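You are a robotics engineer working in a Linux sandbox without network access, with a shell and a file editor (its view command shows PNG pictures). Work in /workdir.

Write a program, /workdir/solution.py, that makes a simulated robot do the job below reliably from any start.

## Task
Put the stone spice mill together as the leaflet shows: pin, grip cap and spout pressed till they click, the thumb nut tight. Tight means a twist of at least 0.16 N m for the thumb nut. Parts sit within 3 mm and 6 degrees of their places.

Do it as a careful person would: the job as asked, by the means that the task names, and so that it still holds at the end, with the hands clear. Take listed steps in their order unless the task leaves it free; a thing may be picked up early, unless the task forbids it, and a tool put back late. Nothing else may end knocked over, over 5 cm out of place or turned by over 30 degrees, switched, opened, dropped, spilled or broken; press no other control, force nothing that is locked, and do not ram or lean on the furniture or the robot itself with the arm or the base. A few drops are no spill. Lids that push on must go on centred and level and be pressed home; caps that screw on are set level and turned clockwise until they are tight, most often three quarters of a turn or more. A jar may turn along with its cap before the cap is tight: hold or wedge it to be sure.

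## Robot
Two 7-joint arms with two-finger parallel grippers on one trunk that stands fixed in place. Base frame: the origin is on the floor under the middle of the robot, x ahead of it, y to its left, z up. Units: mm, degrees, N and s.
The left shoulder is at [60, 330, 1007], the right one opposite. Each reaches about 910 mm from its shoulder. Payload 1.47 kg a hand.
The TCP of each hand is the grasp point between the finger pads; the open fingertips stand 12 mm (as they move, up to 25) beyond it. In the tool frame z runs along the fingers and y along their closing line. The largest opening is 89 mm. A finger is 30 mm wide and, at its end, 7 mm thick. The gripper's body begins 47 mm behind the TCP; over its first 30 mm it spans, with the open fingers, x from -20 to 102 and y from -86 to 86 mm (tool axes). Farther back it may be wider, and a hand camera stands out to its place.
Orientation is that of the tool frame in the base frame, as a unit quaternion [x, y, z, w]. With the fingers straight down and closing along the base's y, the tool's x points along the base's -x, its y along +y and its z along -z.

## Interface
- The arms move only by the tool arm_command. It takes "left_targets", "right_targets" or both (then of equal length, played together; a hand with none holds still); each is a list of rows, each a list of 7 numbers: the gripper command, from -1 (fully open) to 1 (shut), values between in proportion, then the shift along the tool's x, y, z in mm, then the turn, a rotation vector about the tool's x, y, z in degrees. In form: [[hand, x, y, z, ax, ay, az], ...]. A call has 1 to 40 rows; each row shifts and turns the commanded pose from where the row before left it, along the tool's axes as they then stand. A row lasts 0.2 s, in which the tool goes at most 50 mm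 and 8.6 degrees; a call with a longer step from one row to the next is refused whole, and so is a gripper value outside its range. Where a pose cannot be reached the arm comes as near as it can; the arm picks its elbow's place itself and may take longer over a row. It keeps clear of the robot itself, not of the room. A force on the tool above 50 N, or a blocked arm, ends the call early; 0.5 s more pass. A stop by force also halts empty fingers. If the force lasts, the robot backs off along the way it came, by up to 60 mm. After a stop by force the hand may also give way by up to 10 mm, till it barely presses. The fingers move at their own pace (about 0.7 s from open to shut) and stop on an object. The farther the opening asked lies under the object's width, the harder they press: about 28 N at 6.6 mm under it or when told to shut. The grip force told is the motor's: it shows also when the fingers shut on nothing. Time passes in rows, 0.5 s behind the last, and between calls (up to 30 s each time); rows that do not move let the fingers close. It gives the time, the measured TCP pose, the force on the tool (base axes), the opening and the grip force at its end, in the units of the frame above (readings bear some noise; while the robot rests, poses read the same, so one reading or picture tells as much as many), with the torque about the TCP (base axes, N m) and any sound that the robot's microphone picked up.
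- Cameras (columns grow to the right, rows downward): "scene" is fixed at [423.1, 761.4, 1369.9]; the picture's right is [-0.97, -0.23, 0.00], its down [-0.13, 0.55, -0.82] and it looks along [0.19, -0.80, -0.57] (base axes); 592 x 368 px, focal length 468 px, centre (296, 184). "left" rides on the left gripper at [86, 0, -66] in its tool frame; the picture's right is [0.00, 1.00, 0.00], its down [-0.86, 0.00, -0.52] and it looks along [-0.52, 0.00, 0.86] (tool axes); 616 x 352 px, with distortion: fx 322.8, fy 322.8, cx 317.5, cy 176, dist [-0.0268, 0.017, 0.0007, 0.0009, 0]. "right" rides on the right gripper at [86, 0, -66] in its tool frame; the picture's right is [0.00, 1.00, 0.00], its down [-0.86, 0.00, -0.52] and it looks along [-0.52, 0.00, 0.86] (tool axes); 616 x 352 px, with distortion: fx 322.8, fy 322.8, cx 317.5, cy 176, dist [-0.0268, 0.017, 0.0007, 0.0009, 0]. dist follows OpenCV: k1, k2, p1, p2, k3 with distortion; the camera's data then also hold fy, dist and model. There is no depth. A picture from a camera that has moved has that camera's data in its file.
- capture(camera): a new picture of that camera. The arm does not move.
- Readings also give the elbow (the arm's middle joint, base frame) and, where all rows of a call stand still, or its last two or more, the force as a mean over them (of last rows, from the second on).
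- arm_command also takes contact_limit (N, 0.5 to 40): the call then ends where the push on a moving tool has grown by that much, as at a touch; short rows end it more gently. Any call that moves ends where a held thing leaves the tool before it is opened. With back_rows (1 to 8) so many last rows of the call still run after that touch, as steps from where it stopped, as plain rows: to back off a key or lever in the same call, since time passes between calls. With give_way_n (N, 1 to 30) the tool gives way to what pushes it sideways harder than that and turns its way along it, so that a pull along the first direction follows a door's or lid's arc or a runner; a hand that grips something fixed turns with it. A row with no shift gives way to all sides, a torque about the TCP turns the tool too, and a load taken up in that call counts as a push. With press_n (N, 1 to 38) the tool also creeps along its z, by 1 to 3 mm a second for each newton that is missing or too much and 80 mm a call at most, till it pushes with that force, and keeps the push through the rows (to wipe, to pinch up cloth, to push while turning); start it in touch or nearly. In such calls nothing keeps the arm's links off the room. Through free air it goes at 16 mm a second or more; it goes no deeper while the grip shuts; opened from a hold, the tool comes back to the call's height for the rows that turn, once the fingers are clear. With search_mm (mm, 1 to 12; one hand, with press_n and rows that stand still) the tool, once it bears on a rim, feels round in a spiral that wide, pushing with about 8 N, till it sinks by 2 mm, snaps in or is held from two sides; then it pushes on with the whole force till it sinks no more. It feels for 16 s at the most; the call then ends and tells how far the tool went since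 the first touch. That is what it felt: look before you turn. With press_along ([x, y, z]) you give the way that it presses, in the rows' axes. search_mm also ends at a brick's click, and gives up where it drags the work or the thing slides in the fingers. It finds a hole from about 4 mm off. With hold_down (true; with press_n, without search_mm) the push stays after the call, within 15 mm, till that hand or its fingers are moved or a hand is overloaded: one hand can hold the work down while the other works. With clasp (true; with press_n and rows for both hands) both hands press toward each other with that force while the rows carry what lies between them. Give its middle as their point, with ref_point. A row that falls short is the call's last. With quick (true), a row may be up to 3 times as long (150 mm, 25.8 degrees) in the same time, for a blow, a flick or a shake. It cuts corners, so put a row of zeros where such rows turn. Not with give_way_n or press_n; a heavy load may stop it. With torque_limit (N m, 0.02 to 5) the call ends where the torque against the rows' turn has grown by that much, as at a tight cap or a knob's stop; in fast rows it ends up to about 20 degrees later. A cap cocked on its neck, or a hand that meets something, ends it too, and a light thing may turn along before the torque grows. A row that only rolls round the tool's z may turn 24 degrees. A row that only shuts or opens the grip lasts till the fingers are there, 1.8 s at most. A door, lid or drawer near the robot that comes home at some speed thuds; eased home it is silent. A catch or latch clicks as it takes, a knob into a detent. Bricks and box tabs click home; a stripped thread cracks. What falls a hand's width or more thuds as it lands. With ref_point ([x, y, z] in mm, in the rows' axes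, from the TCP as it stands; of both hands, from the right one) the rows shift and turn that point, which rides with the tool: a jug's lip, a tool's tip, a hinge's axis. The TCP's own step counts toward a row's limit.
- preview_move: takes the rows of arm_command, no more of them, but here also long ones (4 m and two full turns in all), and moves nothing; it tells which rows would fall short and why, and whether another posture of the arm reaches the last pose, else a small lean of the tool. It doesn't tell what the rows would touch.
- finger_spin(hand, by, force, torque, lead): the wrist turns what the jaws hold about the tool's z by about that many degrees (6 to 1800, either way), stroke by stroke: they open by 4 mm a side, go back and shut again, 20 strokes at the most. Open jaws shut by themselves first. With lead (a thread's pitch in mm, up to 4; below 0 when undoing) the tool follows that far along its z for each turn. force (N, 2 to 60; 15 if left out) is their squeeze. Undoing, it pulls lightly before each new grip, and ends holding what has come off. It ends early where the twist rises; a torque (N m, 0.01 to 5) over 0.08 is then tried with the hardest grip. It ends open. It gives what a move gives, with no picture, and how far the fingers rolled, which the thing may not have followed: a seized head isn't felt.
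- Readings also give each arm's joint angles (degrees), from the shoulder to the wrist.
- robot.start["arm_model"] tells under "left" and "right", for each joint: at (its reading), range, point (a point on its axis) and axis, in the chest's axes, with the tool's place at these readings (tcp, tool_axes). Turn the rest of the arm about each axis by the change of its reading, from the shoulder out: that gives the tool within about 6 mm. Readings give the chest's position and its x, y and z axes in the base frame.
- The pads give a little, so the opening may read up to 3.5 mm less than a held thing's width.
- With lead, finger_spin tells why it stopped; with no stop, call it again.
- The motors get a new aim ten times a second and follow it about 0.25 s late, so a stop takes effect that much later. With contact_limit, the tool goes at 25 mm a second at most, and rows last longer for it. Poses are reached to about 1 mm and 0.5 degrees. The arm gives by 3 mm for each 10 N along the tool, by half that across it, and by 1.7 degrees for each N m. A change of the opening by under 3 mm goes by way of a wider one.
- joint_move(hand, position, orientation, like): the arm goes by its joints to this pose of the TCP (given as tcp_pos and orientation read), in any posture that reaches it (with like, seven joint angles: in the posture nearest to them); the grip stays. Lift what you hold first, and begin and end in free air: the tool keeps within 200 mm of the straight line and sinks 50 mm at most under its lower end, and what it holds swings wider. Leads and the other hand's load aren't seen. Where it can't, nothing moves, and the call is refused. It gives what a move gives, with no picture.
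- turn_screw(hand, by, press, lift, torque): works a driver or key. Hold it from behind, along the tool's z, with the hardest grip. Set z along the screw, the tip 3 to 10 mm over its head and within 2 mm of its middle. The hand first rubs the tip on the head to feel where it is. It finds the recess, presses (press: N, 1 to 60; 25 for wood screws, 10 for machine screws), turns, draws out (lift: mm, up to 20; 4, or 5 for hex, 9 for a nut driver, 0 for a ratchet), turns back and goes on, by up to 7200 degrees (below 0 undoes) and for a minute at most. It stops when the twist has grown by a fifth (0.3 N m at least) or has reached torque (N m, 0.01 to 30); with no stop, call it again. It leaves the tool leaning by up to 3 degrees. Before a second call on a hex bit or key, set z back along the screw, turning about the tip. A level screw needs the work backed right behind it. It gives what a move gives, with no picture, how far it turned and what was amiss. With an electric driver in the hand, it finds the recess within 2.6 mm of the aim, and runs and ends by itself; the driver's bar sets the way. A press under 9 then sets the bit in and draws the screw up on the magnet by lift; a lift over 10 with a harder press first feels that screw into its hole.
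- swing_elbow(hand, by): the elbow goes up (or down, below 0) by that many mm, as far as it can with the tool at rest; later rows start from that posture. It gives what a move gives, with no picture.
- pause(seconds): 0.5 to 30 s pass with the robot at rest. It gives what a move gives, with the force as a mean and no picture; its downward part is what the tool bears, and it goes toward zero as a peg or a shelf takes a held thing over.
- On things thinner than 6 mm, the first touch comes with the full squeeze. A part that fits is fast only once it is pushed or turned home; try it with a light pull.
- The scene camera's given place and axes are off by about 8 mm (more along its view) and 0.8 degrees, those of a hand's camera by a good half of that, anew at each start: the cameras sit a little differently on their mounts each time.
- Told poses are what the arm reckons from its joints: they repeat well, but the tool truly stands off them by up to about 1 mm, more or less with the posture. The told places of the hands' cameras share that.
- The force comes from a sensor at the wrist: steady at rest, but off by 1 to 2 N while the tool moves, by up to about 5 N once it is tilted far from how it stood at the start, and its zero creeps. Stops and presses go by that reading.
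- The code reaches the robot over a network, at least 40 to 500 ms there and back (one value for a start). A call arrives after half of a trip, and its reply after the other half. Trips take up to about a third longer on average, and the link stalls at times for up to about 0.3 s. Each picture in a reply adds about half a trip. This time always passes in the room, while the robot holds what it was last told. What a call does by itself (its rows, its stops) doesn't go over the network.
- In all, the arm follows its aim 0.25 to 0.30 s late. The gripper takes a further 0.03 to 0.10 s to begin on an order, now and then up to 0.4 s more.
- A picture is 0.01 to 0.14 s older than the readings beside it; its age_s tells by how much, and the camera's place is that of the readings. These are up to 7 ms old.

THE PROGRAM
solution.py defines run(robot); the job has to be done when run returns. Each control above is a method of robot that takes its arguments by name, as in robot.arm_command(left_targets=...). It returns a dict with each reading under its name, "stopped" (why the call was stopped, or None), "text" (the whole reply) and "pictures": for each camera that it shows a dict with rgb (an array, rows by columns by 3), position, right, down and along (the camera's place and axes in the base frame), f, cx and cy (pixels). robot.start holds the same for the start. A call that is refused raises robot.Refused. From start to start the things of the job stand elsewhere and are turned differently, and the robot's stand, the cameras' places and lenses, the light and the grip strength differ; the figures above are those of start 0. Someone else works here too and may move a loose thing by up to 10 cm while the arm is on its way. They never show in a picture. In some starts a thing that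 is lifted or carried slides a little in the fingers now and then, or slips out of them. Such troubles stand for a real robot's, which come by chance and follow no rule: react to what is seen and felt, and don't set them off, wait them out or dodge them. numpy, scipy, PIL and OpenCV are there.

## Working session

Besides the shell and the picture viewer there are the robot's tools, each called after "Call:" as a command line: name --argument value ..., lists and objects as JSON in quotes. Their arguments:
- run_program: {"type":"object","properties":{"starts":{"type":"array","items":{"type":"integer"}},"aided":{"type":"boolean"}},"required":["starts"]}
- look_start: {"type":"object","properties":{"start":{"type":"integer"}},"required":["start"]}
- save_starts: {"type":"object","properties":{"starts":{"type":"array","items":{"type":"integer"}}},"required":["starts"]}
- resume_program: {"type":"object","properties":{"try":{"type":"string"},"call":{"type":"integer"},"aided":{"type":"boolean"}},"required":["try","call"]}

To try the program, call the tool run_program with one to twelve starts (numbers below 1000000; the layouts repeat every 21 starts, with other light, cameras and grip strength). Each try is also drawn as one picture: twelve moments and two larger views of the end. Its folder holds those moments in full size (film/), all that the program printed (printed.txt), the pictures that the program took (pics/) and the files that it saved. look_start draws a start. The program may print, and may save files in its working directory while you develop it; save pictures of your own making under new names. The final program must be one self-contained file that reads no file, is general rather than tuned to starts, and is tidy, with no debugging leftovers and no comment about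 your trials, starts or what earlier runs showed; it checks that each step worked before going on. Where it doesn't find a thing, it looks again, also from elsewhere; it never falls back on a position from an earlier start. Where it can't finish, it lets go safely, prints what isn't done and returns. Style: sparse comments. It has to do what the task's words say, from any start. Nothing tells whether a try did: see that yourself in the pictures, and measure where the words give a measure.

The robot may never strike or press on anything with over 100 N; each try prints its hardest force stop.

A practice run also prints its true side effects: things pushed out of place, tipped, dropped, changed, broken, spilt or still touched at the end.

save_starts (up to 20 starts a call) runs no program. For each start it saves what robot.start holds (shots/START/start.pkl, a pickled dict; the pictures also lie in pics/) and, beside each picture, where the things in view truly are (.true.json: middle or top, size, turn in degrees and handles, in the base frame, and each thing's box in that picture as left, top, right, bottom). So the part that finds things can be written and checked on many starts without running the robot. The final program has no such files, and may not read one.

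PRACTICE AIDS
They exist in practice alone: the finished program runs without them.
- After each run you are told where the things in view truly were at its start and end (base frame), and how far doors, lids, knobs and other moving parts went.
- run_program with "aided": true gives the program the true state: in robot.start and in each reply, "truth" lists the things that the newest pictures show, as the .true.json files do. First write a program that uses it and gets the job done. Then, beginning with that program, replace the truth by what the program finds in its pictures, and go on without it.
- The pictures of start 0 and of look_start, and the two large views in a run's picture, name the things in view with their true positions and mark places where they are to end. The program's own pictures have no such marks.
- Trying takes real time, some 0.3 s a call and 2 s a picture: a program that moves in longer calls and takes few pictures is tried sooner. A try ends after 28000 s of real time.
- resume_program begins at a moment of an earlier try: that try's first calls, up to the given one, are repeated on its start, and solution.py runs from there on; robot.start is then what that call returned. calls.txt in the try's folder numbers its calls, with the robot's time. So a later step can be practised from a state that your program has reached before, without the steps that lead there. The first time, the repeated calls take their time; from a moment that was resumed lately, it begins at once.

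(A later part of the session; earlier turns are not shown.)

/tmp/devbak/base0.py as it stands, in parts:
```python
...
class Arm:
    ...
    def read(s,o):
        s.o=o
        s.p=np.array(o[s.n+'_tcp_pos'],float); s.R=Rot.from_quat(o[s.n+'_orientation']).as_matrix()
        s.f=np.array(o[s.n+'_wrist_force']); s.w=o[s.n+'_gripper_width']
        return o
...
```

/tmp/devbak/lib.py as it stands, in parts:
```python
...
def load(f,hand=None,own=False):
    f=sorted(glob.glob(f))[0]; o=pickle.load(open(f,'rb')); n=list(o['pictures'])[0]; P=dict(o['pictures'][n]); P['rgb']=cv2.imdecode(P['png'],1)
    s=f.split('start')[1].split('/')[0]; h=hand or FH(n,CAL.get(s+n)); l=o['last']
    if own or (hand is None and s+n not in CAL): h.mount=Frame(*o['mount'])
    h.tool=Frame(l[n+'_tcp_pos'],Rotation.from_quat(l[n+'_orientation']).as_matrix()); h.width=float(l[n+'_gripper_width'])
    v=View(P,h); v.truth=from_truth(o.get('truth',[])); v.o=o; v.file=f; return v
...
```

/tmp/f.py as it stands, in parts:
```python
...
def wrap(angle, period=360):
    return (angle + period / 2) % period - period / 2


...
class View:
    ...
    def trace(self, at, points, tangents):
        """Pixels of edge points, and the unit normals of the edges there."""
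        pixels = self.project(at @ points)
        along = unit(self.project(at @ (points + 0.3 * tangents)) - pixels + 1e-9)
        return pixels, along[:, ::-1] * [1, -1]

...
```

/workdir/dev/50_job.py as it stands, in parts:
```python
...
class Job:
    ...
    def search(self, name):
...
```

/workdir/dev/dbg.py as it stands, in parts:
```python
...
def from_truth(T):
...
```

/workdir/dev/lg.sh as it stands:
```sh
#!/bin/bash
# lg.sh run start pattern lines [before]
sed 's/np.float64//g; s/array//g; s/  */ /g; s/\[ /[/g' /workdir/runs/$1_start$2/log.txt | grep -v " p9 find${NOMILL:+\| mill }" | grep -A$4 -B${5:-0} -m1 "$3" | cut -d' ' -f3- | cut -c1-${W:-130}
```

View /tmp/m.png

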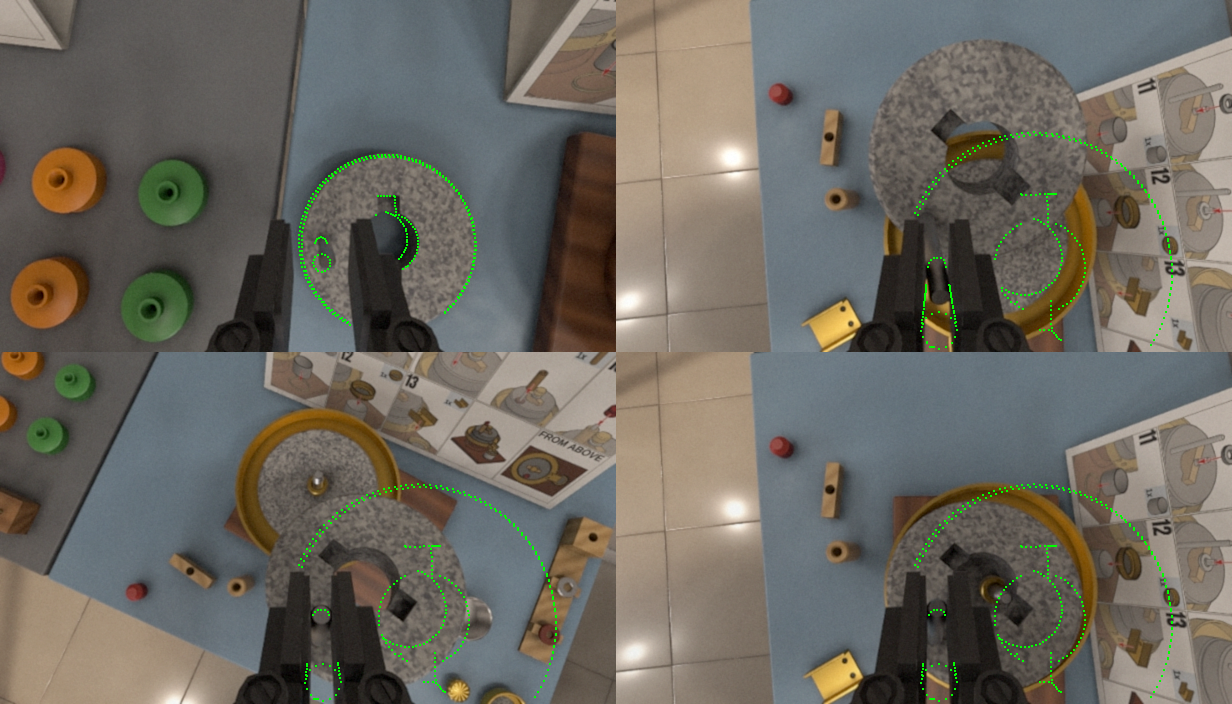

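View /workdir/runs/021_start57/film.png

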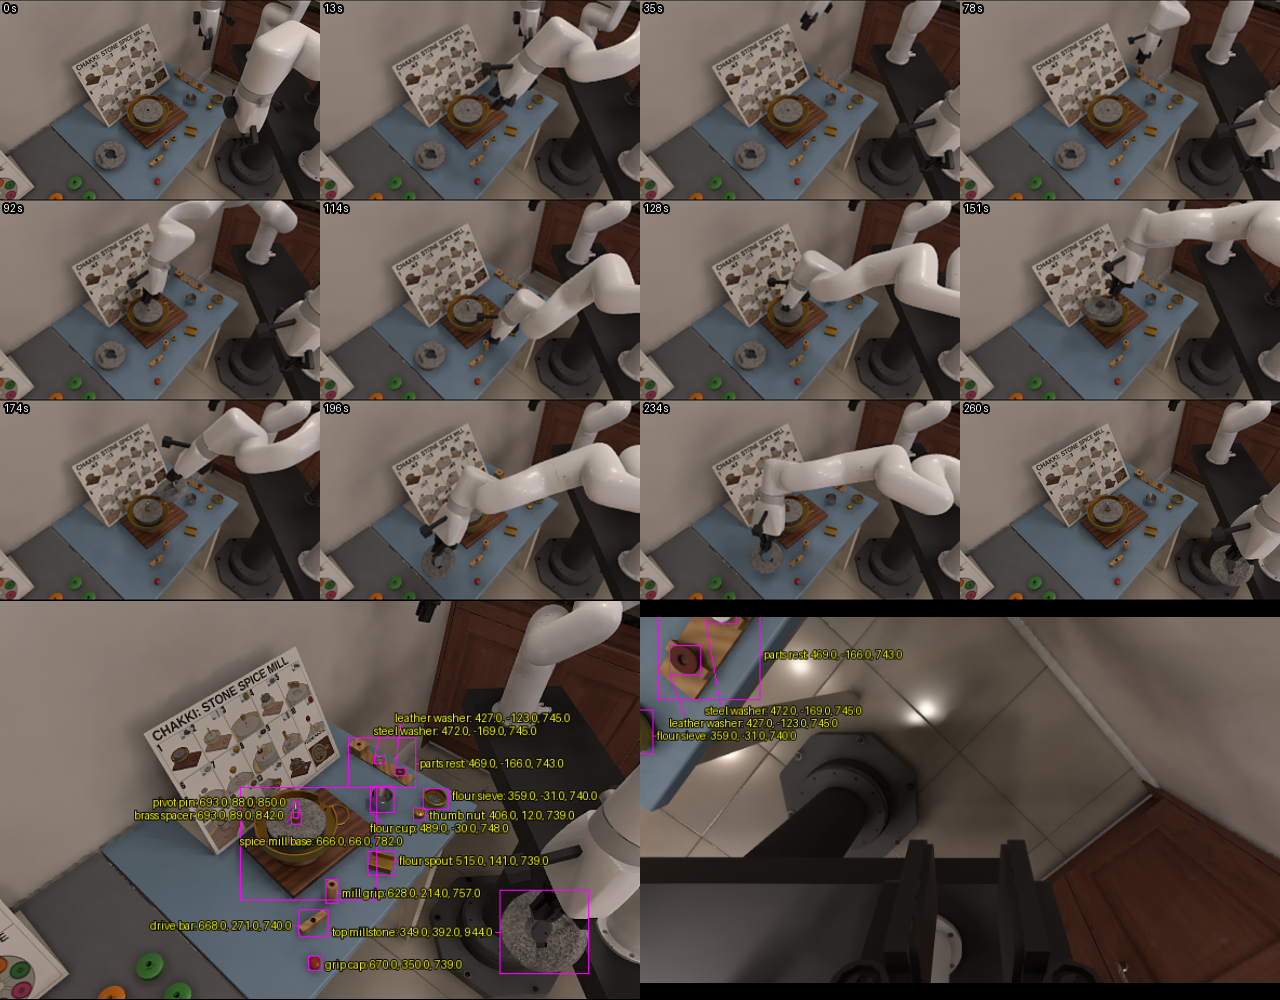

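```bash
cd /workdir/dev; export OMP_NUM_THREADS=1; W=150 ./lg.sh 021 59 "strokes" 40 | cut -c1-110; cat > /tmp/q.py <<'E'
import glob,re,collections
import numpy as np
S=collections.defaultdict(list)
for d in sorted(glob.glob('/workdir/runs/02[01]_start*')+glob.glob('/workdir/runs/019_start*')):
    L=open(d+'/trace.txt').read().split('\n')
    for i,l in enumerate(L):
        m=re.match(r'##  held (\w+) \[.*?\] ([\d.]+) ([\d.]+) (.*)xy\[.*\] ([\d.-]+)',l)
        if m: S[m[1]].append((max(float(m[2]),float(m[3])),float(m[5]),d[-11:],re.sub(' +',' ',m[4])))
        if l.startswith('##  pick stone'):
            nxt=[x for x in L[i+1:i+7] if not x.startswith('##')][:3]
            if len(nxt)==3:
                f=[np.array(re.search(r'F\[(.*?)\]',x)[1].split(),float) for x in nxt]
                z=[float(re.search(r'p\[(.*?)\]',x)[1].split()[2]) for x in nxt]
                if z[2]-z[1]>10: S['lift'].append((round(float(f[2][2]-f[0][2]),1),round(z[2]-z[1])))
print(sorted(S.pop('lift')))
for n,v in S.items():
    v.sort(); print(n,len(v),'median',v[len(v)//2][:2]); 
    for x in v[:4]: print('   ',x)
E
python3 /tmp/q.py
```

```text
p40 strokes left 18 6 -84
p41 mill [-0.1 0.5 -0.4] 0.2 0.81 true[0.3 -0.4 -0.3] yaw-0.4
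p41 stroke 90 False 27.7 [0.4 -2.9 0.1] [0.09 0.23 -0.07]
p41 stroke 180 False 27.3 [-1.3 -2.7 0.5] [0.02 0.24 -0.04]
p41 stroke 269 False 27.3 [-1.3 -3.7 2.2] [0.03 0.24 -0.05]
p41 stroke 359 False 27.3 [1. -4.8 1.3] [0.09 0.24 -0.05]
p41 stroke 449 False 27.3 [0.3 -5.4 0.3] [-0.06 0.16 -0.03]
p41 stroke 539 False 26.9 [-0.4 -2.6 0.8] [0.08 0.21 -0.05]
p41 stroke 629 False 27.3 [-1.1 -3.3 1.9] [0.1 0.18 -0.03]
p41 stroke 720 False 27.3 [-1.3 -4.4 0.7] [0.11 0.12 -0.03]
p41 stroke 810 False 27.3 [-1.5 -4.5 2.1] [-0.02 0.22 -0.03]
p41 stroke 900 False 27.3 [-2.3 -3.5 1.9] [-0.01 0.22 -0.03]
p41 stroke 991 False 27.3 [-1.3 -5.6 1.9] [-0.04 0.18 -0.02]
p41 stroke 1081 False 27.3 [2.1 -4.7 1.9] [0.05 0.17 -0.02]
p41 stroke 1171 False 27.3 [-0.5 -2.9 0. ] [0.01 0.15 -0.06]
p41 stroke 1261 False 27.3 [-1.2 -4.8 0.4] [-0.01 0.23 -0.03]
p41 stroke 1351 False 27.3 [-1.7 -4.4 1.1] [0.04 0.16 -0.02]
p41 stroke 1441 False 27.3 [-2.6 -3.8 2.3] [0.01 0.21 -0.01]
p41 stroke 1531 False 27.3 [1. -3.7 0.7] [0.04 0.16 -0.03]
p41 stroke 1621 False 26.9 [-0.2 -3.2 0.9] [0.02 0.19 -0.02]
p41 stroke 1711 False 26.9 [0.7 -4.8 1.6] [0.02 0.18 -0.03]
p41 stroke 1801 False 27.3 [-0.4 -5.6 1.7] [-0.01 0.15 0. ]
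p41 stroke 1891 False 27.3 [-1. -5.5 1.7] [0.1 0.17 -0.02]
p41 stroke 1981 False 27.3 [-1.3 -5.3 2.4] [0.02 0.23 -0.02]
p41 stroke 2071 False 27.3 [-0.4 -5.4 2. ] [-0.05 0.15 -0.01]
p41 stroke 2161 False 27.3 [0.5 -4. 1.8] [0. 0.18 -0.03]
p41 stroke 2201 True 27.3 [0.8 -1.7 0.3] [0.18 0.13 0.02]
p41 tighten True 17.2 28.1 [0.9 -1.9 1.4] [0.19 0.16 0.02]
p41 tighten False 49.1 27.3 [-1.9 -1.4 3.1] [0.28 0.18 0.07]
p41 stroke 2250 False 27.3 [-1.9 -1.4 3.1] [0.28 0.18 0.07]
p41 stroke 2290 True 27.7 [0.4 -1.4 0.6] [0.22 0.06 0.05]
p41 tighten True 3.6 27.3 [-0.1 -0.2 0.5] [0.15 0.08 0.02]
p41 tighten True 5.3 27.3 [-0.3 -1. 0.1] [0.2 0.13 0.04]
p41 tighten True 8.1 27.3 [0. -1.3 0.1] [0.23 0.09 0.05]
p41 tighten True 11.7 27.3 [0.2 -0.9 0.4] [0.17 0.13 0.02]
p41 tighten True 13.5 27.3 [0.2 -1.4 0.2] [0.15 0.12 0.02]
p41 tighten True 15.2 27.3 [0.4 -1.2 -0.1] [0.2 0.07 0.02]
p41 stroke 2330 True 27.3 [0.4 -1.2 -0.1] [0.2 0.07 0.02]
p42 fast True true[-0.7 0.2 -7.3]
p42 plan leather 8.8 leather (('left', 0, 21, 0), 59) None False
p43 pick leather [0.1 0. 0. ] 0.0 0.56 true[-0.5 -1.1 -1.2]
[(-7.4, 21), (-7.3, 21), (-7.3, 22), (-7.3, 22), (-7.2, 21), (-7.2, 21), (-7.2, 21), (-7.2, 22), (-7.1, 22), (-7.1, 22), (-7.1, 22), (-7.1, 22), (-7.1, 22), (-7.0, 21), (-7.0, 21), (-7.0, 21), (-7.0, 21), (-7.0, 21), (-7.0, 22), (-7.0, 22), (-7.0, 22), (-6.9, 21), (-6.9, 21), (-6.9, 22), (-6.9, 22), (-6.9, 22), (-6.9, 22), (-6.8, 20), (-6.8, 21), (-6.8, 21), (-6.8, 22), (-6.7, 21), (-6.7, 22), (-6.7, 22), (-6.6, 22), (-6.6, 22), (-6.6, 22), (-6.6, 22), (-6.4, 21), (-0.2, 80), (1.6, 29)]
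pin 36 median (0.18, 0.19)
    (0.02, 0.02, '020_start50', 'true[ 0.1 -0.2 1. ] ')
    (0.02, 0.02, '020_start55', 'true[ -1.7 -1.3 -14.5] tilt1 ')
    (0.02, 0.02, '021_start64', 'true[-2.7 0. 0.7] ')
    (0.02, 0.02, '021_start71', 'true[ 0.1 -0.8 -0.3] ')
spacer 36 median (0.3, 0.29)
    (0.21, 0.27, '019_start28', 'true[-2.8 2.2 -2.9] tilt3 ')
    (0.26, 0.25, '019_start29', 'true[-1.1 0.3 0.2] ')
    (0.26, 0.32, '020_start47', 'true[-1.5 -0.1 -0.3] tilt1 ')
    (0.27, 0.25, '020_start51', 'true[-0.8 0.2 0.5] tilt1 ')
stone 48 median (0.29, 0.69)
    (0.08, 0.12, '021_start57', 'true[ 20.8 39.9 -50.6] yaw49.3 tilt19 ')
    (0.12, 0.13, '021_start57', 'true[ 3.9 22.5 -83.7] yaw48.5 tilt23 ')
    (0.14, 0.6, '019_start40', 'true[-0.8 0.9 -2.4] yaw-0.4 tilt1 ')
    (0.14, 0.62, '019_start28', 'true[-0.5 0.7 -2.5] yaw-0.0 tilt1 ')
bar 39 median (0.59, 0.54)
    (0.32, 0.42, '019_start28', 'true[-1.2 -1.2 -0.1] yaw-0.7 tilt1 ')
    (0.39, 0.37, '021_start62', 'true[-0.5 -0.2 -0.9] yaw-0.1 ')
    (0.39, 0.38, '019_start41', 'true[-1. -0.4 0. ] yaw-0.1 ')
    (0.4, 0.47, '020_start54', 'true[-0.7 0.2 -0.8] yaw0.6 ')
steel 34 median (0.18, 0.19)
    (0.1, 0.1, '021_start71', 'true[-0.8 -1.1 -0.2] tilt2 ')
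    (0.11, 0.1, '019_start28', 'true[-0.1 -0.1 -1.6] tilt1 ')
    (0.11, 0.11, '020_start50', 'true[-0.5 -0.8 1.5] ')
    (0.12, 0.11, '020_start56', 'true[0. 0.3 0. ] tilt1 ')
nut 34 median (0.48, 0.5)
    (0.34, 0.36, '019_start36', 'true[-0.8 0.1 -1.1] ')
    (0.36, 0.37, '020_start55', 'true[-0.5 -0.6 -0.2] ')
    (0.37, 0.34, '021_start59', 'true[-0.1 0.7 -1.3] tilt1 ')
    (0.37, 0.38, '020_start45', 'true[-0.9 -0.7 -0.6] tilt1 ')
leather 34 median (0.48, 0.41)
    (0.37, 0.4, '019_start39', 'true[-1.2 -1.1 -0.3] tilt1 ')
    (0.4, 0.43, '021_start60', 'true[-1.4 0.1 -0. ] tilt1 ')
    (0.41, 0.41, '021_start71', 'true[ 0.4 -1.2 0.7] ')
    (0.43, 0.43, '019_start38', 'true[-0.3 0.1 0.9] ')
grip 36 median (0.45, 0.46)
    (0.25, 0.31, '021_start61', 'true[-1.4 -2.3 -1.3] tilt6 ')
    (0.28, 0.4, '021_start64', 'true[-1.8 2.1 -1.7] tilt1 ')
    (0.31, 0.37, '021_start77', 'true[ 1. -0.9 -0.2] ')
    (0.34, 0.31, '019_start28', 'true[1.6 0.4 2. ] ')
cap 33 median (0.77, 0.78)
    (0.67, 0.67, '020_start52', 'true[-0.5 1.1 -0. ] ')
    (0.67, 0.7, '020_start50', 'true[-0.3 0. 1.4] ')
    (0.69, 0.69, '019_start40', 'true[-1. -0.3 -0.5] ')
    (0.71, 0.75, '020_start54', 'true[-0.2 0.1 -0.2] ')
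cup 47 median (0.63, 0.62)
    (0.35, 0.2, '020_start50', 'true[-2. 0.5 -9.8] tilt5 ')
    (0.41, 0.42, '020_start53', 'true[-13.4 -9.2 -35. ] tilt84 ')
    (0.41, 0.5, '020_start50', 'true[ 0.3 -0.4 0.6] ')
    (0.43, 0.33, '020_start50', 'true[-1.1 0.6 -4.3] tilt2 ')
sieve 36 median (0.51, 0.48)
    (0.35, 0.35, '021_start59', 'true[-1. -0.8 -1.4] ')
    (0.36, 0.33, '021_start71', 'true[-0.4 0.5 0.4] ')
    (0.37, 0.36, '021_start71', 'true[-0.2 -0.2 0. ] ')
    (0.38, 0.38, '020_start55', 'true[-0.7 1.2 -2.5] tilt4 ')
spout 34 median (0.35, 0.34)
    (0.21, 0.24, '019_start38', 'true[-0.5 0.6 -3.9] yaw-0.1 tilt5 ')
    (0.22, 0.22, '020_start51', 'true[0.6 1.1 1. ] yaw-0.2 tilt1 ')
    (0.23, 0.22, '020_start45', 'true[ 1. 0.3 -0.8] yaw-0.4 ')
    (0.23, 0.24, '019_start41', 'true[ 0.3 0.4 -1.5] yaw0.6 tilt1 ')
```

```bash
cd /workdir/dev; export OMP_NUM_THREADS=1; cat > t39.py <<'E'
from lib import *
import re as _re
for d in sorted(glob.glob('/workdir/runs/02[01]_start*')):
    log=open(d+'/log.txt').read().split('\n')
    marks=[]
    for key in (' pick bar',' placed bar',' placed nut',' fast ',' placed leather',' placed grip',' placed cap',' placed spout'):
        ks=[int(_re.search(r' p(\d+) ',l).group(1)) for l in log if key in l]
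        marks.append(ks[-1] if ks else None)
    out=[]; B=None
    for k in marks:
        if k is None: out.append('   - '); continue
        T=from_truth(pickle.load(open(f'{d}/p{k:03d}.pkl','rb'))['truth'])
        B=T.get('base',B)
        out.append(f"{wrap(T['stone'].yaw-B.yaw):5.1f}" if 'stone' in T and B else '   ? ')
    print(d[-11:],*out, sum('tighten False' in l for l in log))
E
python3 t39.py
```

```text
020_start44   1.0   0.0   0.0   0.0   0.0   0.0   0.0   0.0 1
020_start45   0.0   0.0   0.0   0.0   0.0   0.0   0.0   0.0 0
020_start46   0.0   0.0   0.0   0.0   0.0   0.0   0.0  -1.0 0
020_start47   0.0   0.0   0.0   0.0   0.0   0.0   0.0   0.0 1
020_start48   0.0   0.0   0.0   0.0   0.0   0.0   0.0   0.0 0
020_start50  -1.0  -2.0  -2.0  -2.0  -2.0  -2.0  -1.0  -1.0 0
020_start51   0.0   0.0   0.0   0.0   0.0   0.0   0.0   0.0 0
020_start52   1.0   1.0   1.0   1.0   0.0   0.0   1.0   1.0 1
020_start53   0.0   0.0   0.0   0.0   0.0   0.0   0.0   0.0 0
020_start54   0.0   0.0   0.0   0.0   0.0   0.0   0.0   0.0 1
020_start55   0.0   0.0   0.0   0.0   0.0   0.0   0.0   0.0 0
020_start56  -1.0  -1.0  -1.0  -1.0   0.0   0.0   0.0   0.0 1
021_start57    -     -     -     -     -     -     -     -  0
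021_start58  -1.0  -1.0  -1.0  -1.0  -1.0  -1.0  -1.0  -1.0 1
021_start59  -1.0  -1.0  -1.0  -1.0  -1.0  -7.0  -6.0  -6.0 1
021_start60  -1.0  -1.0  -1.0  -1.0  -1.0  -1.0  -1.0  -1.0 2
021_start61   0.0   0.0   0.0   0.0   0.0   0.0   0.0   0.0 0
021_start62  -1.0  -1.0  -1.0   0.0   0.0   0.0   0.0   0.0 3
021_start63   0.0   0.0   0.0   0.0   0.0   0.0   0.0   0.0 1
021_start64  -1.0  -1.0  -1.0  -1.0  -1.0  -2.0  -2.0  -2.0 0
021_start67   0.0   0.0   0.0   0.0   0.0   0.0   0.0   0.0 0
021_start71  -2.0  -2.0  -2.0  -2.0  -2.0  -2.0  -2.0  -2.0 1
021_start72   0.0   0.0   0.0   0.0   0.0  -1.0  -1.0  -1.0 0
021_start77  -1.0  -1.0  -1.0  -1.0   0.0   0.0   0.0   0.0 1
```

```bash
cd /workdir/dev; W=150 ./lg.sh 021 59 "plan leather" 26; grep -A14 -m1 "held grip" ../runs/021_start59/trace.txt | grep -v "##" | sed 's/  */ /g' | cut -c1-250
```

```text
p42 plan leather 8.8 leather (('left', 0, 21, 0), 59) None False
p43 pick leather [0.1 0. 0. ] 0.0 0.56 true[-0.5 -1.1 -1.2]
p43 shut 25.4 [0.3 -0.2 0.1] [0.5 -1.6 0.2]
p44 held leather [-0. -0. 0.2] 0.43 0.41 true[-0.7 -0.1 -1.7] tilt1 xy[-0.2 -0.1] 0.44
p44 mill [-0.2 -0. 0.3] -0.0 0.8 true[0.5 0.6 -0.6] yaw-0.3
p44 on bar 1.1 0.49 true[1.1 -0.9 -0.8] yaw1.4
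p44 down leather [1.1 -0.1 -0.3] [1.4 -2.4 0.5] False
p45 mill [0.3 0.1 0.4] -0.0 0.8 true[0.2 0.5 -1. ] yaw-0.3
p45 placed leather [0. -0. -4.5] 0.51 true[0.7 -0.7 -1.6]
p45 plan grip 0.0 grip (('left', 0, 14, 0), 7) None False
p46 pick grip [0. -0.8 0. ] 0.0 0.61 true[-0.2 0.1 -1.2]
p46 shut 20.3 [0.4 -0.1 -0.2] [0.5 -1.2 0.2]
p47 held grip [0. 0.1 -1.5] 0.37 0.15 true[2. -0.5 -1.6] xy[1.3 -0.4] 0.46
p47 mill [-0. -0.6 0.2] -0.0 0.83 true[0.2 1. -1.2] yaw-0.3
p47 on bar -0.2 0.4 true[-0.2 0.5 -1.4] yaw1.0
p47 down grip [0.1 -0.5 62.6] [0.3 -1.2 -0.3] False
p47 felt [4.6 3.6 -2.1] [-0.5 -1.2 8.2] False
p48 mill [-0. 0.1 -0.1] -0.0 0.79 true[0.2 0.9 -1.1] yaw-0.3
p48 placed grip [4.9 3.3 -2.4] 0.63 true[5.7 3.7 -1.5]
p48 plan cap 1.7 cap (('left', 0, 21, 0), -7) None False
p49 pick cap [-0.3 0.4 0. ] 0.0 0.81 true[-0.7 0.1 -1.2]
p49 shut 21.4 [0.7 -0.2 -0.3] [0.8 -2.1 0.3]
p50 held cap [-0. 0. 0.1] 0.78 0.76 true[-0.1 -0. -1. ] xy[-0.1 0.1] 0.79
p50 mill [0.2 0.3 -0.6] 0.0 0.77 true[0. 0.6 -0.6] yaw-0.3
p50 on bar -4.6 0.49 true[1.6 1.1 -0.8] yaw-5.0
p50 down cap [1. -0.1 1.9] [1.3 -1.8 1.7] False
p50 pressed 12 [1.7 -0.1 0.8] [-1.1 -0.5 10.5] True
#205 628.2 l n28 {'contact_limit': 5} p[710.5 127.3 978. ] hd-18 ln14 miss65.1 F[ 0.3 -1.2 -0.3] T[0.16 0.05 0.03] w20.3 g23.1 q[12, 32, 7, 76, -4, 58, 2] ['stopped in row 12 (left hand): the force on the tool changed by as much as was asked; the com
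#206 650.6 l n5 {'press_n': 8, 'search_mm': 4} p[715. 131.4 913.3] hd-19 ln14 miss65.9 F[-0.5 -1.2 8.2] T[0.15 0.22 0.02] w20.3 g23.2 q[12, 34, 7, 83, -4, 49, 0] ['the left tool went since the first touch: [4.3, 4.1, -1.7]']
#207 654.2 l n12 {} p[714. 132.9 997.3] hd-19 ln14 miss7.7 F[ 0.6 -1.2 0.6] T[0.17 0.11 0.02] w30.8 g0.1 q[12, 32, 7, 73, -4, 62, 0] []
#209 659.4 l n13 {} p[670.4 243.1 792.2] hd-15 ln21 miss1.4 F[ 1. -2.1 0.6] T[0.28 0.16 0.09] w35.5 g0.1 q[3, 31, 5, 114, 1, 14, -9] []
#211 662.8 l n9 {'contact_limit': 3} p[670. 242.7 762.1] hd-15 ln21 miss1.1 F[ 0.9 -2.2 0.2] T[0.28 0.13 0.1 ] w35.5 g0.0 q[3, 35, 4, 113, 0, 10, -9] []
#212 664.6 l n3 {} p[670.1 242.8 762. ] hd-15 ln21 miss0.9 F[ 0.8 -2.1 0.3] T[0.28 0.13 0.1 ] w21.4 g23.0 q[3, 35, 5, 113, 0, 10, -9] []
```

```bash
cd /workdir/dev; cat /tmp/st.py | head -40; python3 /tmp/st.py 020 021 | cut -c1-200 | head -60
```

```text
import re,glob,sys,collections,numpy as np
D=collections.defaultdict(list); P=collections.defaultdict(list)
for f in sorted(sum((glob.glob(f'/workdir/runs/{r}_start*/log.txt') for r in sys.argv[1:]),[])):
    L=open(f).read().split('\n'); tag=f.split('/')[3].replace('_start',':')
    for i,l in enumerate(L):
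        m=re.search(r' down (\w+) \[(.*?)\]',l)
        if m:
            v=np.array(m[2].split(),float); D[m[1]].append(v)
            if ' felt' in L[i+1]:
                j=i+1; s=''
                while ' felt' in L[j] or ' pressed' in L[j]: s+=' ->'+re.sub(r'\s+',' ',L[j].split(None,4)[4]).replace('False','').replace('[ ','['); j+=1
                pl=next((x for x in L[j:j+3] if 'placed' in x),'')
                print(tag,m[1],v,s,re.sub(r'\s+',' ',pl.split(']',1)[-1]))
        m=re.search(r' placed (\w+) \[(.*?)\] (\S+)',l)
        if m: P[m[1]].append((float(m[2].split()[2]),float(m[3])))
for n,v in D.items():
    v=np.array(v); p=np.array(P[n] or [(0,0)]); print(n,len(v),'xy sd',v[:,:2].std(0).round(2),'z',np.percentile(v[:,2],[0,10,50,90,100]).round(1),'placed dz',np.percentile(p[:,0],[0,10,50,90,100]).round(1),'sure',np.percentile(p[:,1],[0,10,50]).round(2))
020:44 steel [ 0.4 -0.6  3. ]  ->[-0.8 -2. -1.2] [0.8 -0.5 0.7]   0.69 true[-0.9 -0.7 0.3]
020:44 nut [0.9 0.7 5. ]  ->[-0.1 -0.4 1. ] [1.3 0.9 0.6]   0.61 true[-0.9 -0.6 0.6]
020:45 sieve [ 1.  -0.6  6. ]  ->[-2.2 -0.7 -1. ] [0. 0.3 1.4]   0.56 true[-2.4 -1.4 -0.2]
020:45 spout [1.2 0.6 9.8]  ->[-0.3 -1.3 -0. ] [-0.1 1.7 0.7] True  0.63 true[-0.3 -0.2 0.4] yaw0.7
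020:46 pin [ 0.9  0.7 22.1]  ->[-1.4 -0.8 0.5] [-0.3 0.5 0.4] True  0.55 true[ 0.2 -0.5 -0. ]
020:47 sieve [-0.3  0.3  6.9]  ->[-0.7 -1. -0.1] [0.9 0.6 0.4]   0.65 true[-0.2 -1.4 0.1]
020:47 spout [ 0.1 -0.6  8.1]  ->[-0.3 -0.8 0.5] [-0.3 -0.9 0.9] True  0.68 true[-1.1 -0.2 -0.3] yaw-0.6
020:48 bar [ 0.4 -0.3 23.1]  ->[-0.5 -0.3 -0.5] [-1.9 5.1 10.1]   0.81 true[-1.4 0. -0.8] yaw-0.6
020:48 steel [ 0.3 -0.8  3.6]  ->[-0.6 -2.3 0.3] [-0.8 -1.2 1.7]   0.65 true[-0.4 0.2 0.2]
020:50 bar [-0.   0.3  8.8]  ->[-0.5 -0.1 -0.1] [-0.5 0.6 4.5]   0.74 true[-0.7 -0.4 0.5] yaw0.2
020:50 cup [ 1.1 -0.1  9.7]  ->[0.7 0. 9.2] [0.7 -2.5 7.1]  ->[0.1 0.8 9.6] [0.1 -2.1 7.5]  ->[-1.2 0.9 9.4] [0.8 -0.2 6.7]  
020:50 sieve [0.3 0.  6.1]  ->[0.2 -1. -0.5] [-1.1 -0.5 1.1]   0.54 true[-0.2 -0.5 2.4]
020:51 pin [-0.4  0.2 21. ]  ->[-1.6 -0.8 0.3] [-0.4 -0.5 0.5] True  0.58 true[-0.1 0.9 1.2]
020:51 sieve [ 0.1 -0.1  7.7]  ->[-3.2 -0.7 -1.5] [7.3 4.3 7.5]   0.51 true[-1.3 -0.7 1.4]
020:51 spout [ 0.3 -0.5  7.8]  ->[0. -0.9 0.4] [-0.5 0. 1.1] True  0.62 true[0.1 1.1 1.5] yaw-0.2
020:53 pin [-0.6 -0.4 20.8]  ->[-1.6 -1.1 0.5] [-0.9 -0.8 1.3] True  0.49 true[-0.5 0.2 0.9]
020:53 sieve [0.3 0.3 7.1]  ->[-1.9 -3.1 0.3] [4.1 3. 5.5]   0.63 true[-0.5 -1.4 1. ]
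020:54 spacer [ 0.6 -0.2 37.1]  ->[-1.4 -0.2 -2.5] [1.9 1.3 1.4]   0.54 true[-1.6 0. -0.5]
020:54 steel [ 0.2 -0.8  2.8]  ->[-1. -2.7 -1.3] [1.3 0.8 1.3]   0.49 true[-1.7 -0.4 -0.3]
020:55 bar [-0.1 -0.3 22.2]  ->[-0.8 0.3 -0.8] [0.5 -0.4 0.3]   0.67 true[-1. 0.2 -0.7] yaw0.0
020:55 grip [ 0.1  0.  63.3]  ->[-1.6 0.1 -1.4] [0.2 0.1 0.3]   0.55 true[-0.6 -0.4 -0.9]
020:55 sieve [ 0.6 -0.7  5.7]  ->[0.7 -1. -0.2] [0.2 0.5 0.7]   0.61 true[-0.7 0.1 -0.9]
020:55 spout [ 0.3 -0.   7.5]  ->[-0.4 0.4 -0.2] [0.6 0.6 -0.1] True  0.62 true[-0.4 0. -0.7] yaw-0.5
020:56 leather [ 0.5 -0.2 59.4]  ->[0.3 -0.5 -4.1] [1.5 -0.1 1.3]   0.58 true[ 1.3 -0.2 0. ]
020:56 sieve [-0.5  0.1  6.3]  ->[-0.2 2.5 -1.3] [2.1 -0.2 2.6]   0.52 true[0.2 1. 0.3]
021:59 grip [ 0.1 -0.5 62.6]  ->[4.6 3.6 -2.1] [-0.5 -1.2 8.2]   0.63 true[ 5.7 3.7 -1.5]
021:59 sieve [0.7 0.3 5.7]  ->[1. 0.6 0.3] [-0.5 0.7 2. ]   0.47 true[ 0.5 -1.1 -0.5]
021:61 sieve [0.7 0.6 6. ]  ->[-1.6 1.6 -0.7] [0.2 -0.3 0.4]   0.55 true[-0.4 -0.1 0.2]
021:62 pin [-0.  -0.3 21.8]  ->[-1.6 -1.2 1.2] [0. -0.3 0.1] True  0.54 true[-0.2 0.1 0.3]
021:62 sieve [-0.5  0.2  6.1]  ->[-1.7 -1.2 0.4] [0.5 1. 8.1]   0.56 true[-0.3 -1.4 0.3]
021:63 steel [-0.1 -0.3  4.2]  ->[-1. -1.4 -0.8] [2.5 0.2 1.9]   0.73 true[-1.4 -0.8 0.2]
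021:63 spout [ 0.4 -0.3 10.3]  ->[0.4 -1.4 0.1] [0.8 0.6 0.9] True  0.73 true[ 0. -0.2 0.4] yaw1.6
021:64 bar [ 0.5  0.2 22.8]  ->[0.8 -0.8 -0.5] [-0.1 0.2 1.3]   0.63 true[0. 0. 0.3] yaw0.4
021:64 spout [ 0.1  0.4 10.2]  ->[-0.9 -1.2 1.5] [1.2 1.5 0.7] True  0.68 true[-0.8 1.6 0.8] yaw-0.1
021:67 pin [ 0.2 -0.1 19.7]  ->[-0. -0.3 0.9] [0.6 0.3 0.4] True  0.41 true[ 0.1 -1.1 0.7]
021:67 leather [ 0.3 -0.2 61.3]  ->[-1.7 -1.4 -5.4] [1.1 0.1 0.4]   0.5 true[ 0.9 -0.6 0.2] tilt180
021:67 sieve [0.6 0.9 7.2]  ->[-2.1 -0.9 1.1] [1.1 -0.3 1.2]   0.55 true[-0.9 -1.2 0.5]
021:67 spout [0.4 0.  9.4]  ->[0.2 -1. 0.6] [0.8 0. 1.2] True  0.56 true[ 0.1 -1.1 0.8] yaw-0.4
021:71 cap [ 0.4 -1.   9.7]  ->[-1.9 0.8 1.3] [-0.8 0.1 2.4]  ->12 [-2.4 0.1 -0.1] [-4.7 2.7 10.3] True  0.49 true[-2.1 0.9 0.4]
021:77 leather [ 0.   0.8 62.7]  ->[3.8 0.7 -4.8] [0.1 -1.2 3.1]   0.7 true[ 1. -1. 0.4]
021:77 sieve [0.8 0.1 7. ]  ->[0.4 -0.9 -0.3] [0. -1.5 0.4]   0.61 true[ 0.2 -1.4 1.1]
pin 24 xy sd [0.52 0.3 ] z [ 0.1  0.3  1.2 20.9 22.1] placed dz [-4.6 -3.9 -2.   1.8  2.6] sure [0.34 0.36 0.51]
spacer 24 xy sd [0.35 0.42] z [-0.6 -0.3  0.4  1.2 37.1] placed dz [-4.3 -3.1 -0.8  2.3  3. ] sure [0.48 0.56 0.66]
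stone 26 xy sd [0.57 0.57] z [-0.6 -0.2  0.8 37.5 71.9] placed dz [0. 0. 0. 0. 0.] sure [0. 0. 0.]
bar 23 xy sd [0.31 0.36] z [-1.6 -0.4  0.5 19.5 23.1] placed dz [-1.9 -1.5 -0.5  0.8  1.2] sure [0.63 0.67 0.74]
steel 23 xy sd [0.33 0.45] z [-0.9 -0.7  0.3  3.   4.2] placed dz [-2.1 -1.6 -0.1  1.8  3.5] sure [0.49 0.51 0.61]
nut 23 xy sd [0.44 0.31] z [-0.6  0.   1.   1.5  5. ] placed dz [-0.8 -0.3  0.9  1.7  2.7] sure [0.52 0.55 0.6 ]
leather 23 xy sd [0.46 0.34] z [-0.7 -0.5  0.  47.7 62.7] placed dz [-5.2 -4.6 -2.4 -0.3  2.8] sure [0.5  0.5  0.58]
grip 23 xy sd [0.5  0.33] z [-0.9 -0.5  0.1  1.4 63.3] placed dz [-3.5 -2.2  0.2  1.8  2.2] sure [0.52 0.55 0.66]
cap 23 xy sd [0.41 0.35] z [0.8 0.9 1.6 2.4 9.7] placed dz [-0.5 -0.5  0.6  1.5  3.5] sure [0.49 0.62 0.69]
cup 24 xy sd [0.43 0.28] z [-0.6  0.   1.   1.5 13.9] placed dz [-0.2  0.2  0.5  0.7  1.9] sure [0.53 0.6  0.67]
sieve 23 xy sd [0.43 0.41] z [-0.2  0.4  5.7  7.1  7.7] placed dz [-2.9 -1.8 -0.7  0.4  1.4] sure [0.47 0.51 0.56]
spout 23 xy sd [0.34 0.38] z [-0.7  0.   1.3  9.7 10.3] placed dz [-0.5 -0.4  0.2  1.2  1.7] sure [0.52 0.55 0.64]
```

```bash
cd /workdir/dev; grep -h "held stone" ../runs/0{18,19,20,21}_start*/log.txt | sed 's/  */ /g; s/\[ /[/g' | awk '{print $NF, $0}' | sort -n | cut -d' ' -f1,10- | head -16 | cut -c1-120
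```

```text
0.12 0.08 0.08 true[20.8 39.9 -50.6] yaw49.3 tilt19 xy[4.1 -0.7] 0.12
0.13 0.12 0.1 true[3.9 22.5 -83.7] yaw48.5 tilt23 xy[0.9 -1.2] 0.13
0.16 0.15 0.14 true[14.7 16.8 -78.7] yaw48.6 tilt23 xy[-1.5 -2.4] 0.16
0.17 0.15 0.14 true[17.3 19.2 -75.7] yaw51.4 tilt21 xy[-0.5 0.3] 0.17
0.39 0.39 0.17 true[-0.5 1.1 -8.5] yaw0.1 tilt1 xy[-3.7 -2.3] 0.39
0.40 0.15 0.1 true[-0.1 1.7 -9. ] yaw-0.6 tilt1 xy[-4.3 -4.7] 0.40
0.48 0.32 0.18 true[-0.4 -2.2 -6. ] yaw-2.7 tilt1 xy[-3.1 -2.4] 0.48
0.51 0.31 0.22 true[-0.3 0.6 -8.1] yaw0.3 tilt1 xy[-3.5 -1.5] 0.51
0.58 0.19 0.12 true[-0.6 1.8 -2.4] yaw0.5 tilt1 xy[-1.8 0.2] 0.58
0.59 0.15 0.09 true[-1.3 0.2 -2.3] yaw-1.4 tilt1 xy[-2. -0.4] 0.59
0.60 0.14 0.09 true[-0.8 0.9 -2.4] yaw-0.4 tilt1 xy[-2.1 -0.4] 0.60
0.61 0.13 0.15 true[-0.5 -1.8 -0.8] yaw-0.9 tilt1 xy[-2.3 -0.3] 0.61
0.61 0.41 0.25 true[-1. 1. -2.2] yaw-0.3 tilt1 xy[-1.8 -1. ] 0.61
0.62 0.19 0.17 true[-1. 2.6 -3.3] yaw3.8 tilt1 xy[-2.1 2.2] 0.62
0.62 0.1 0.05 true[3.1 3.9 -6.6] yaw6.8 tilt3 xy[1.5 6.1] 0.62
0.62 0.14 0.07 true[-0.5 0.7 -2.5] yaw-0.0 tilt1 xy[-1.7 1.2] 0.62
```

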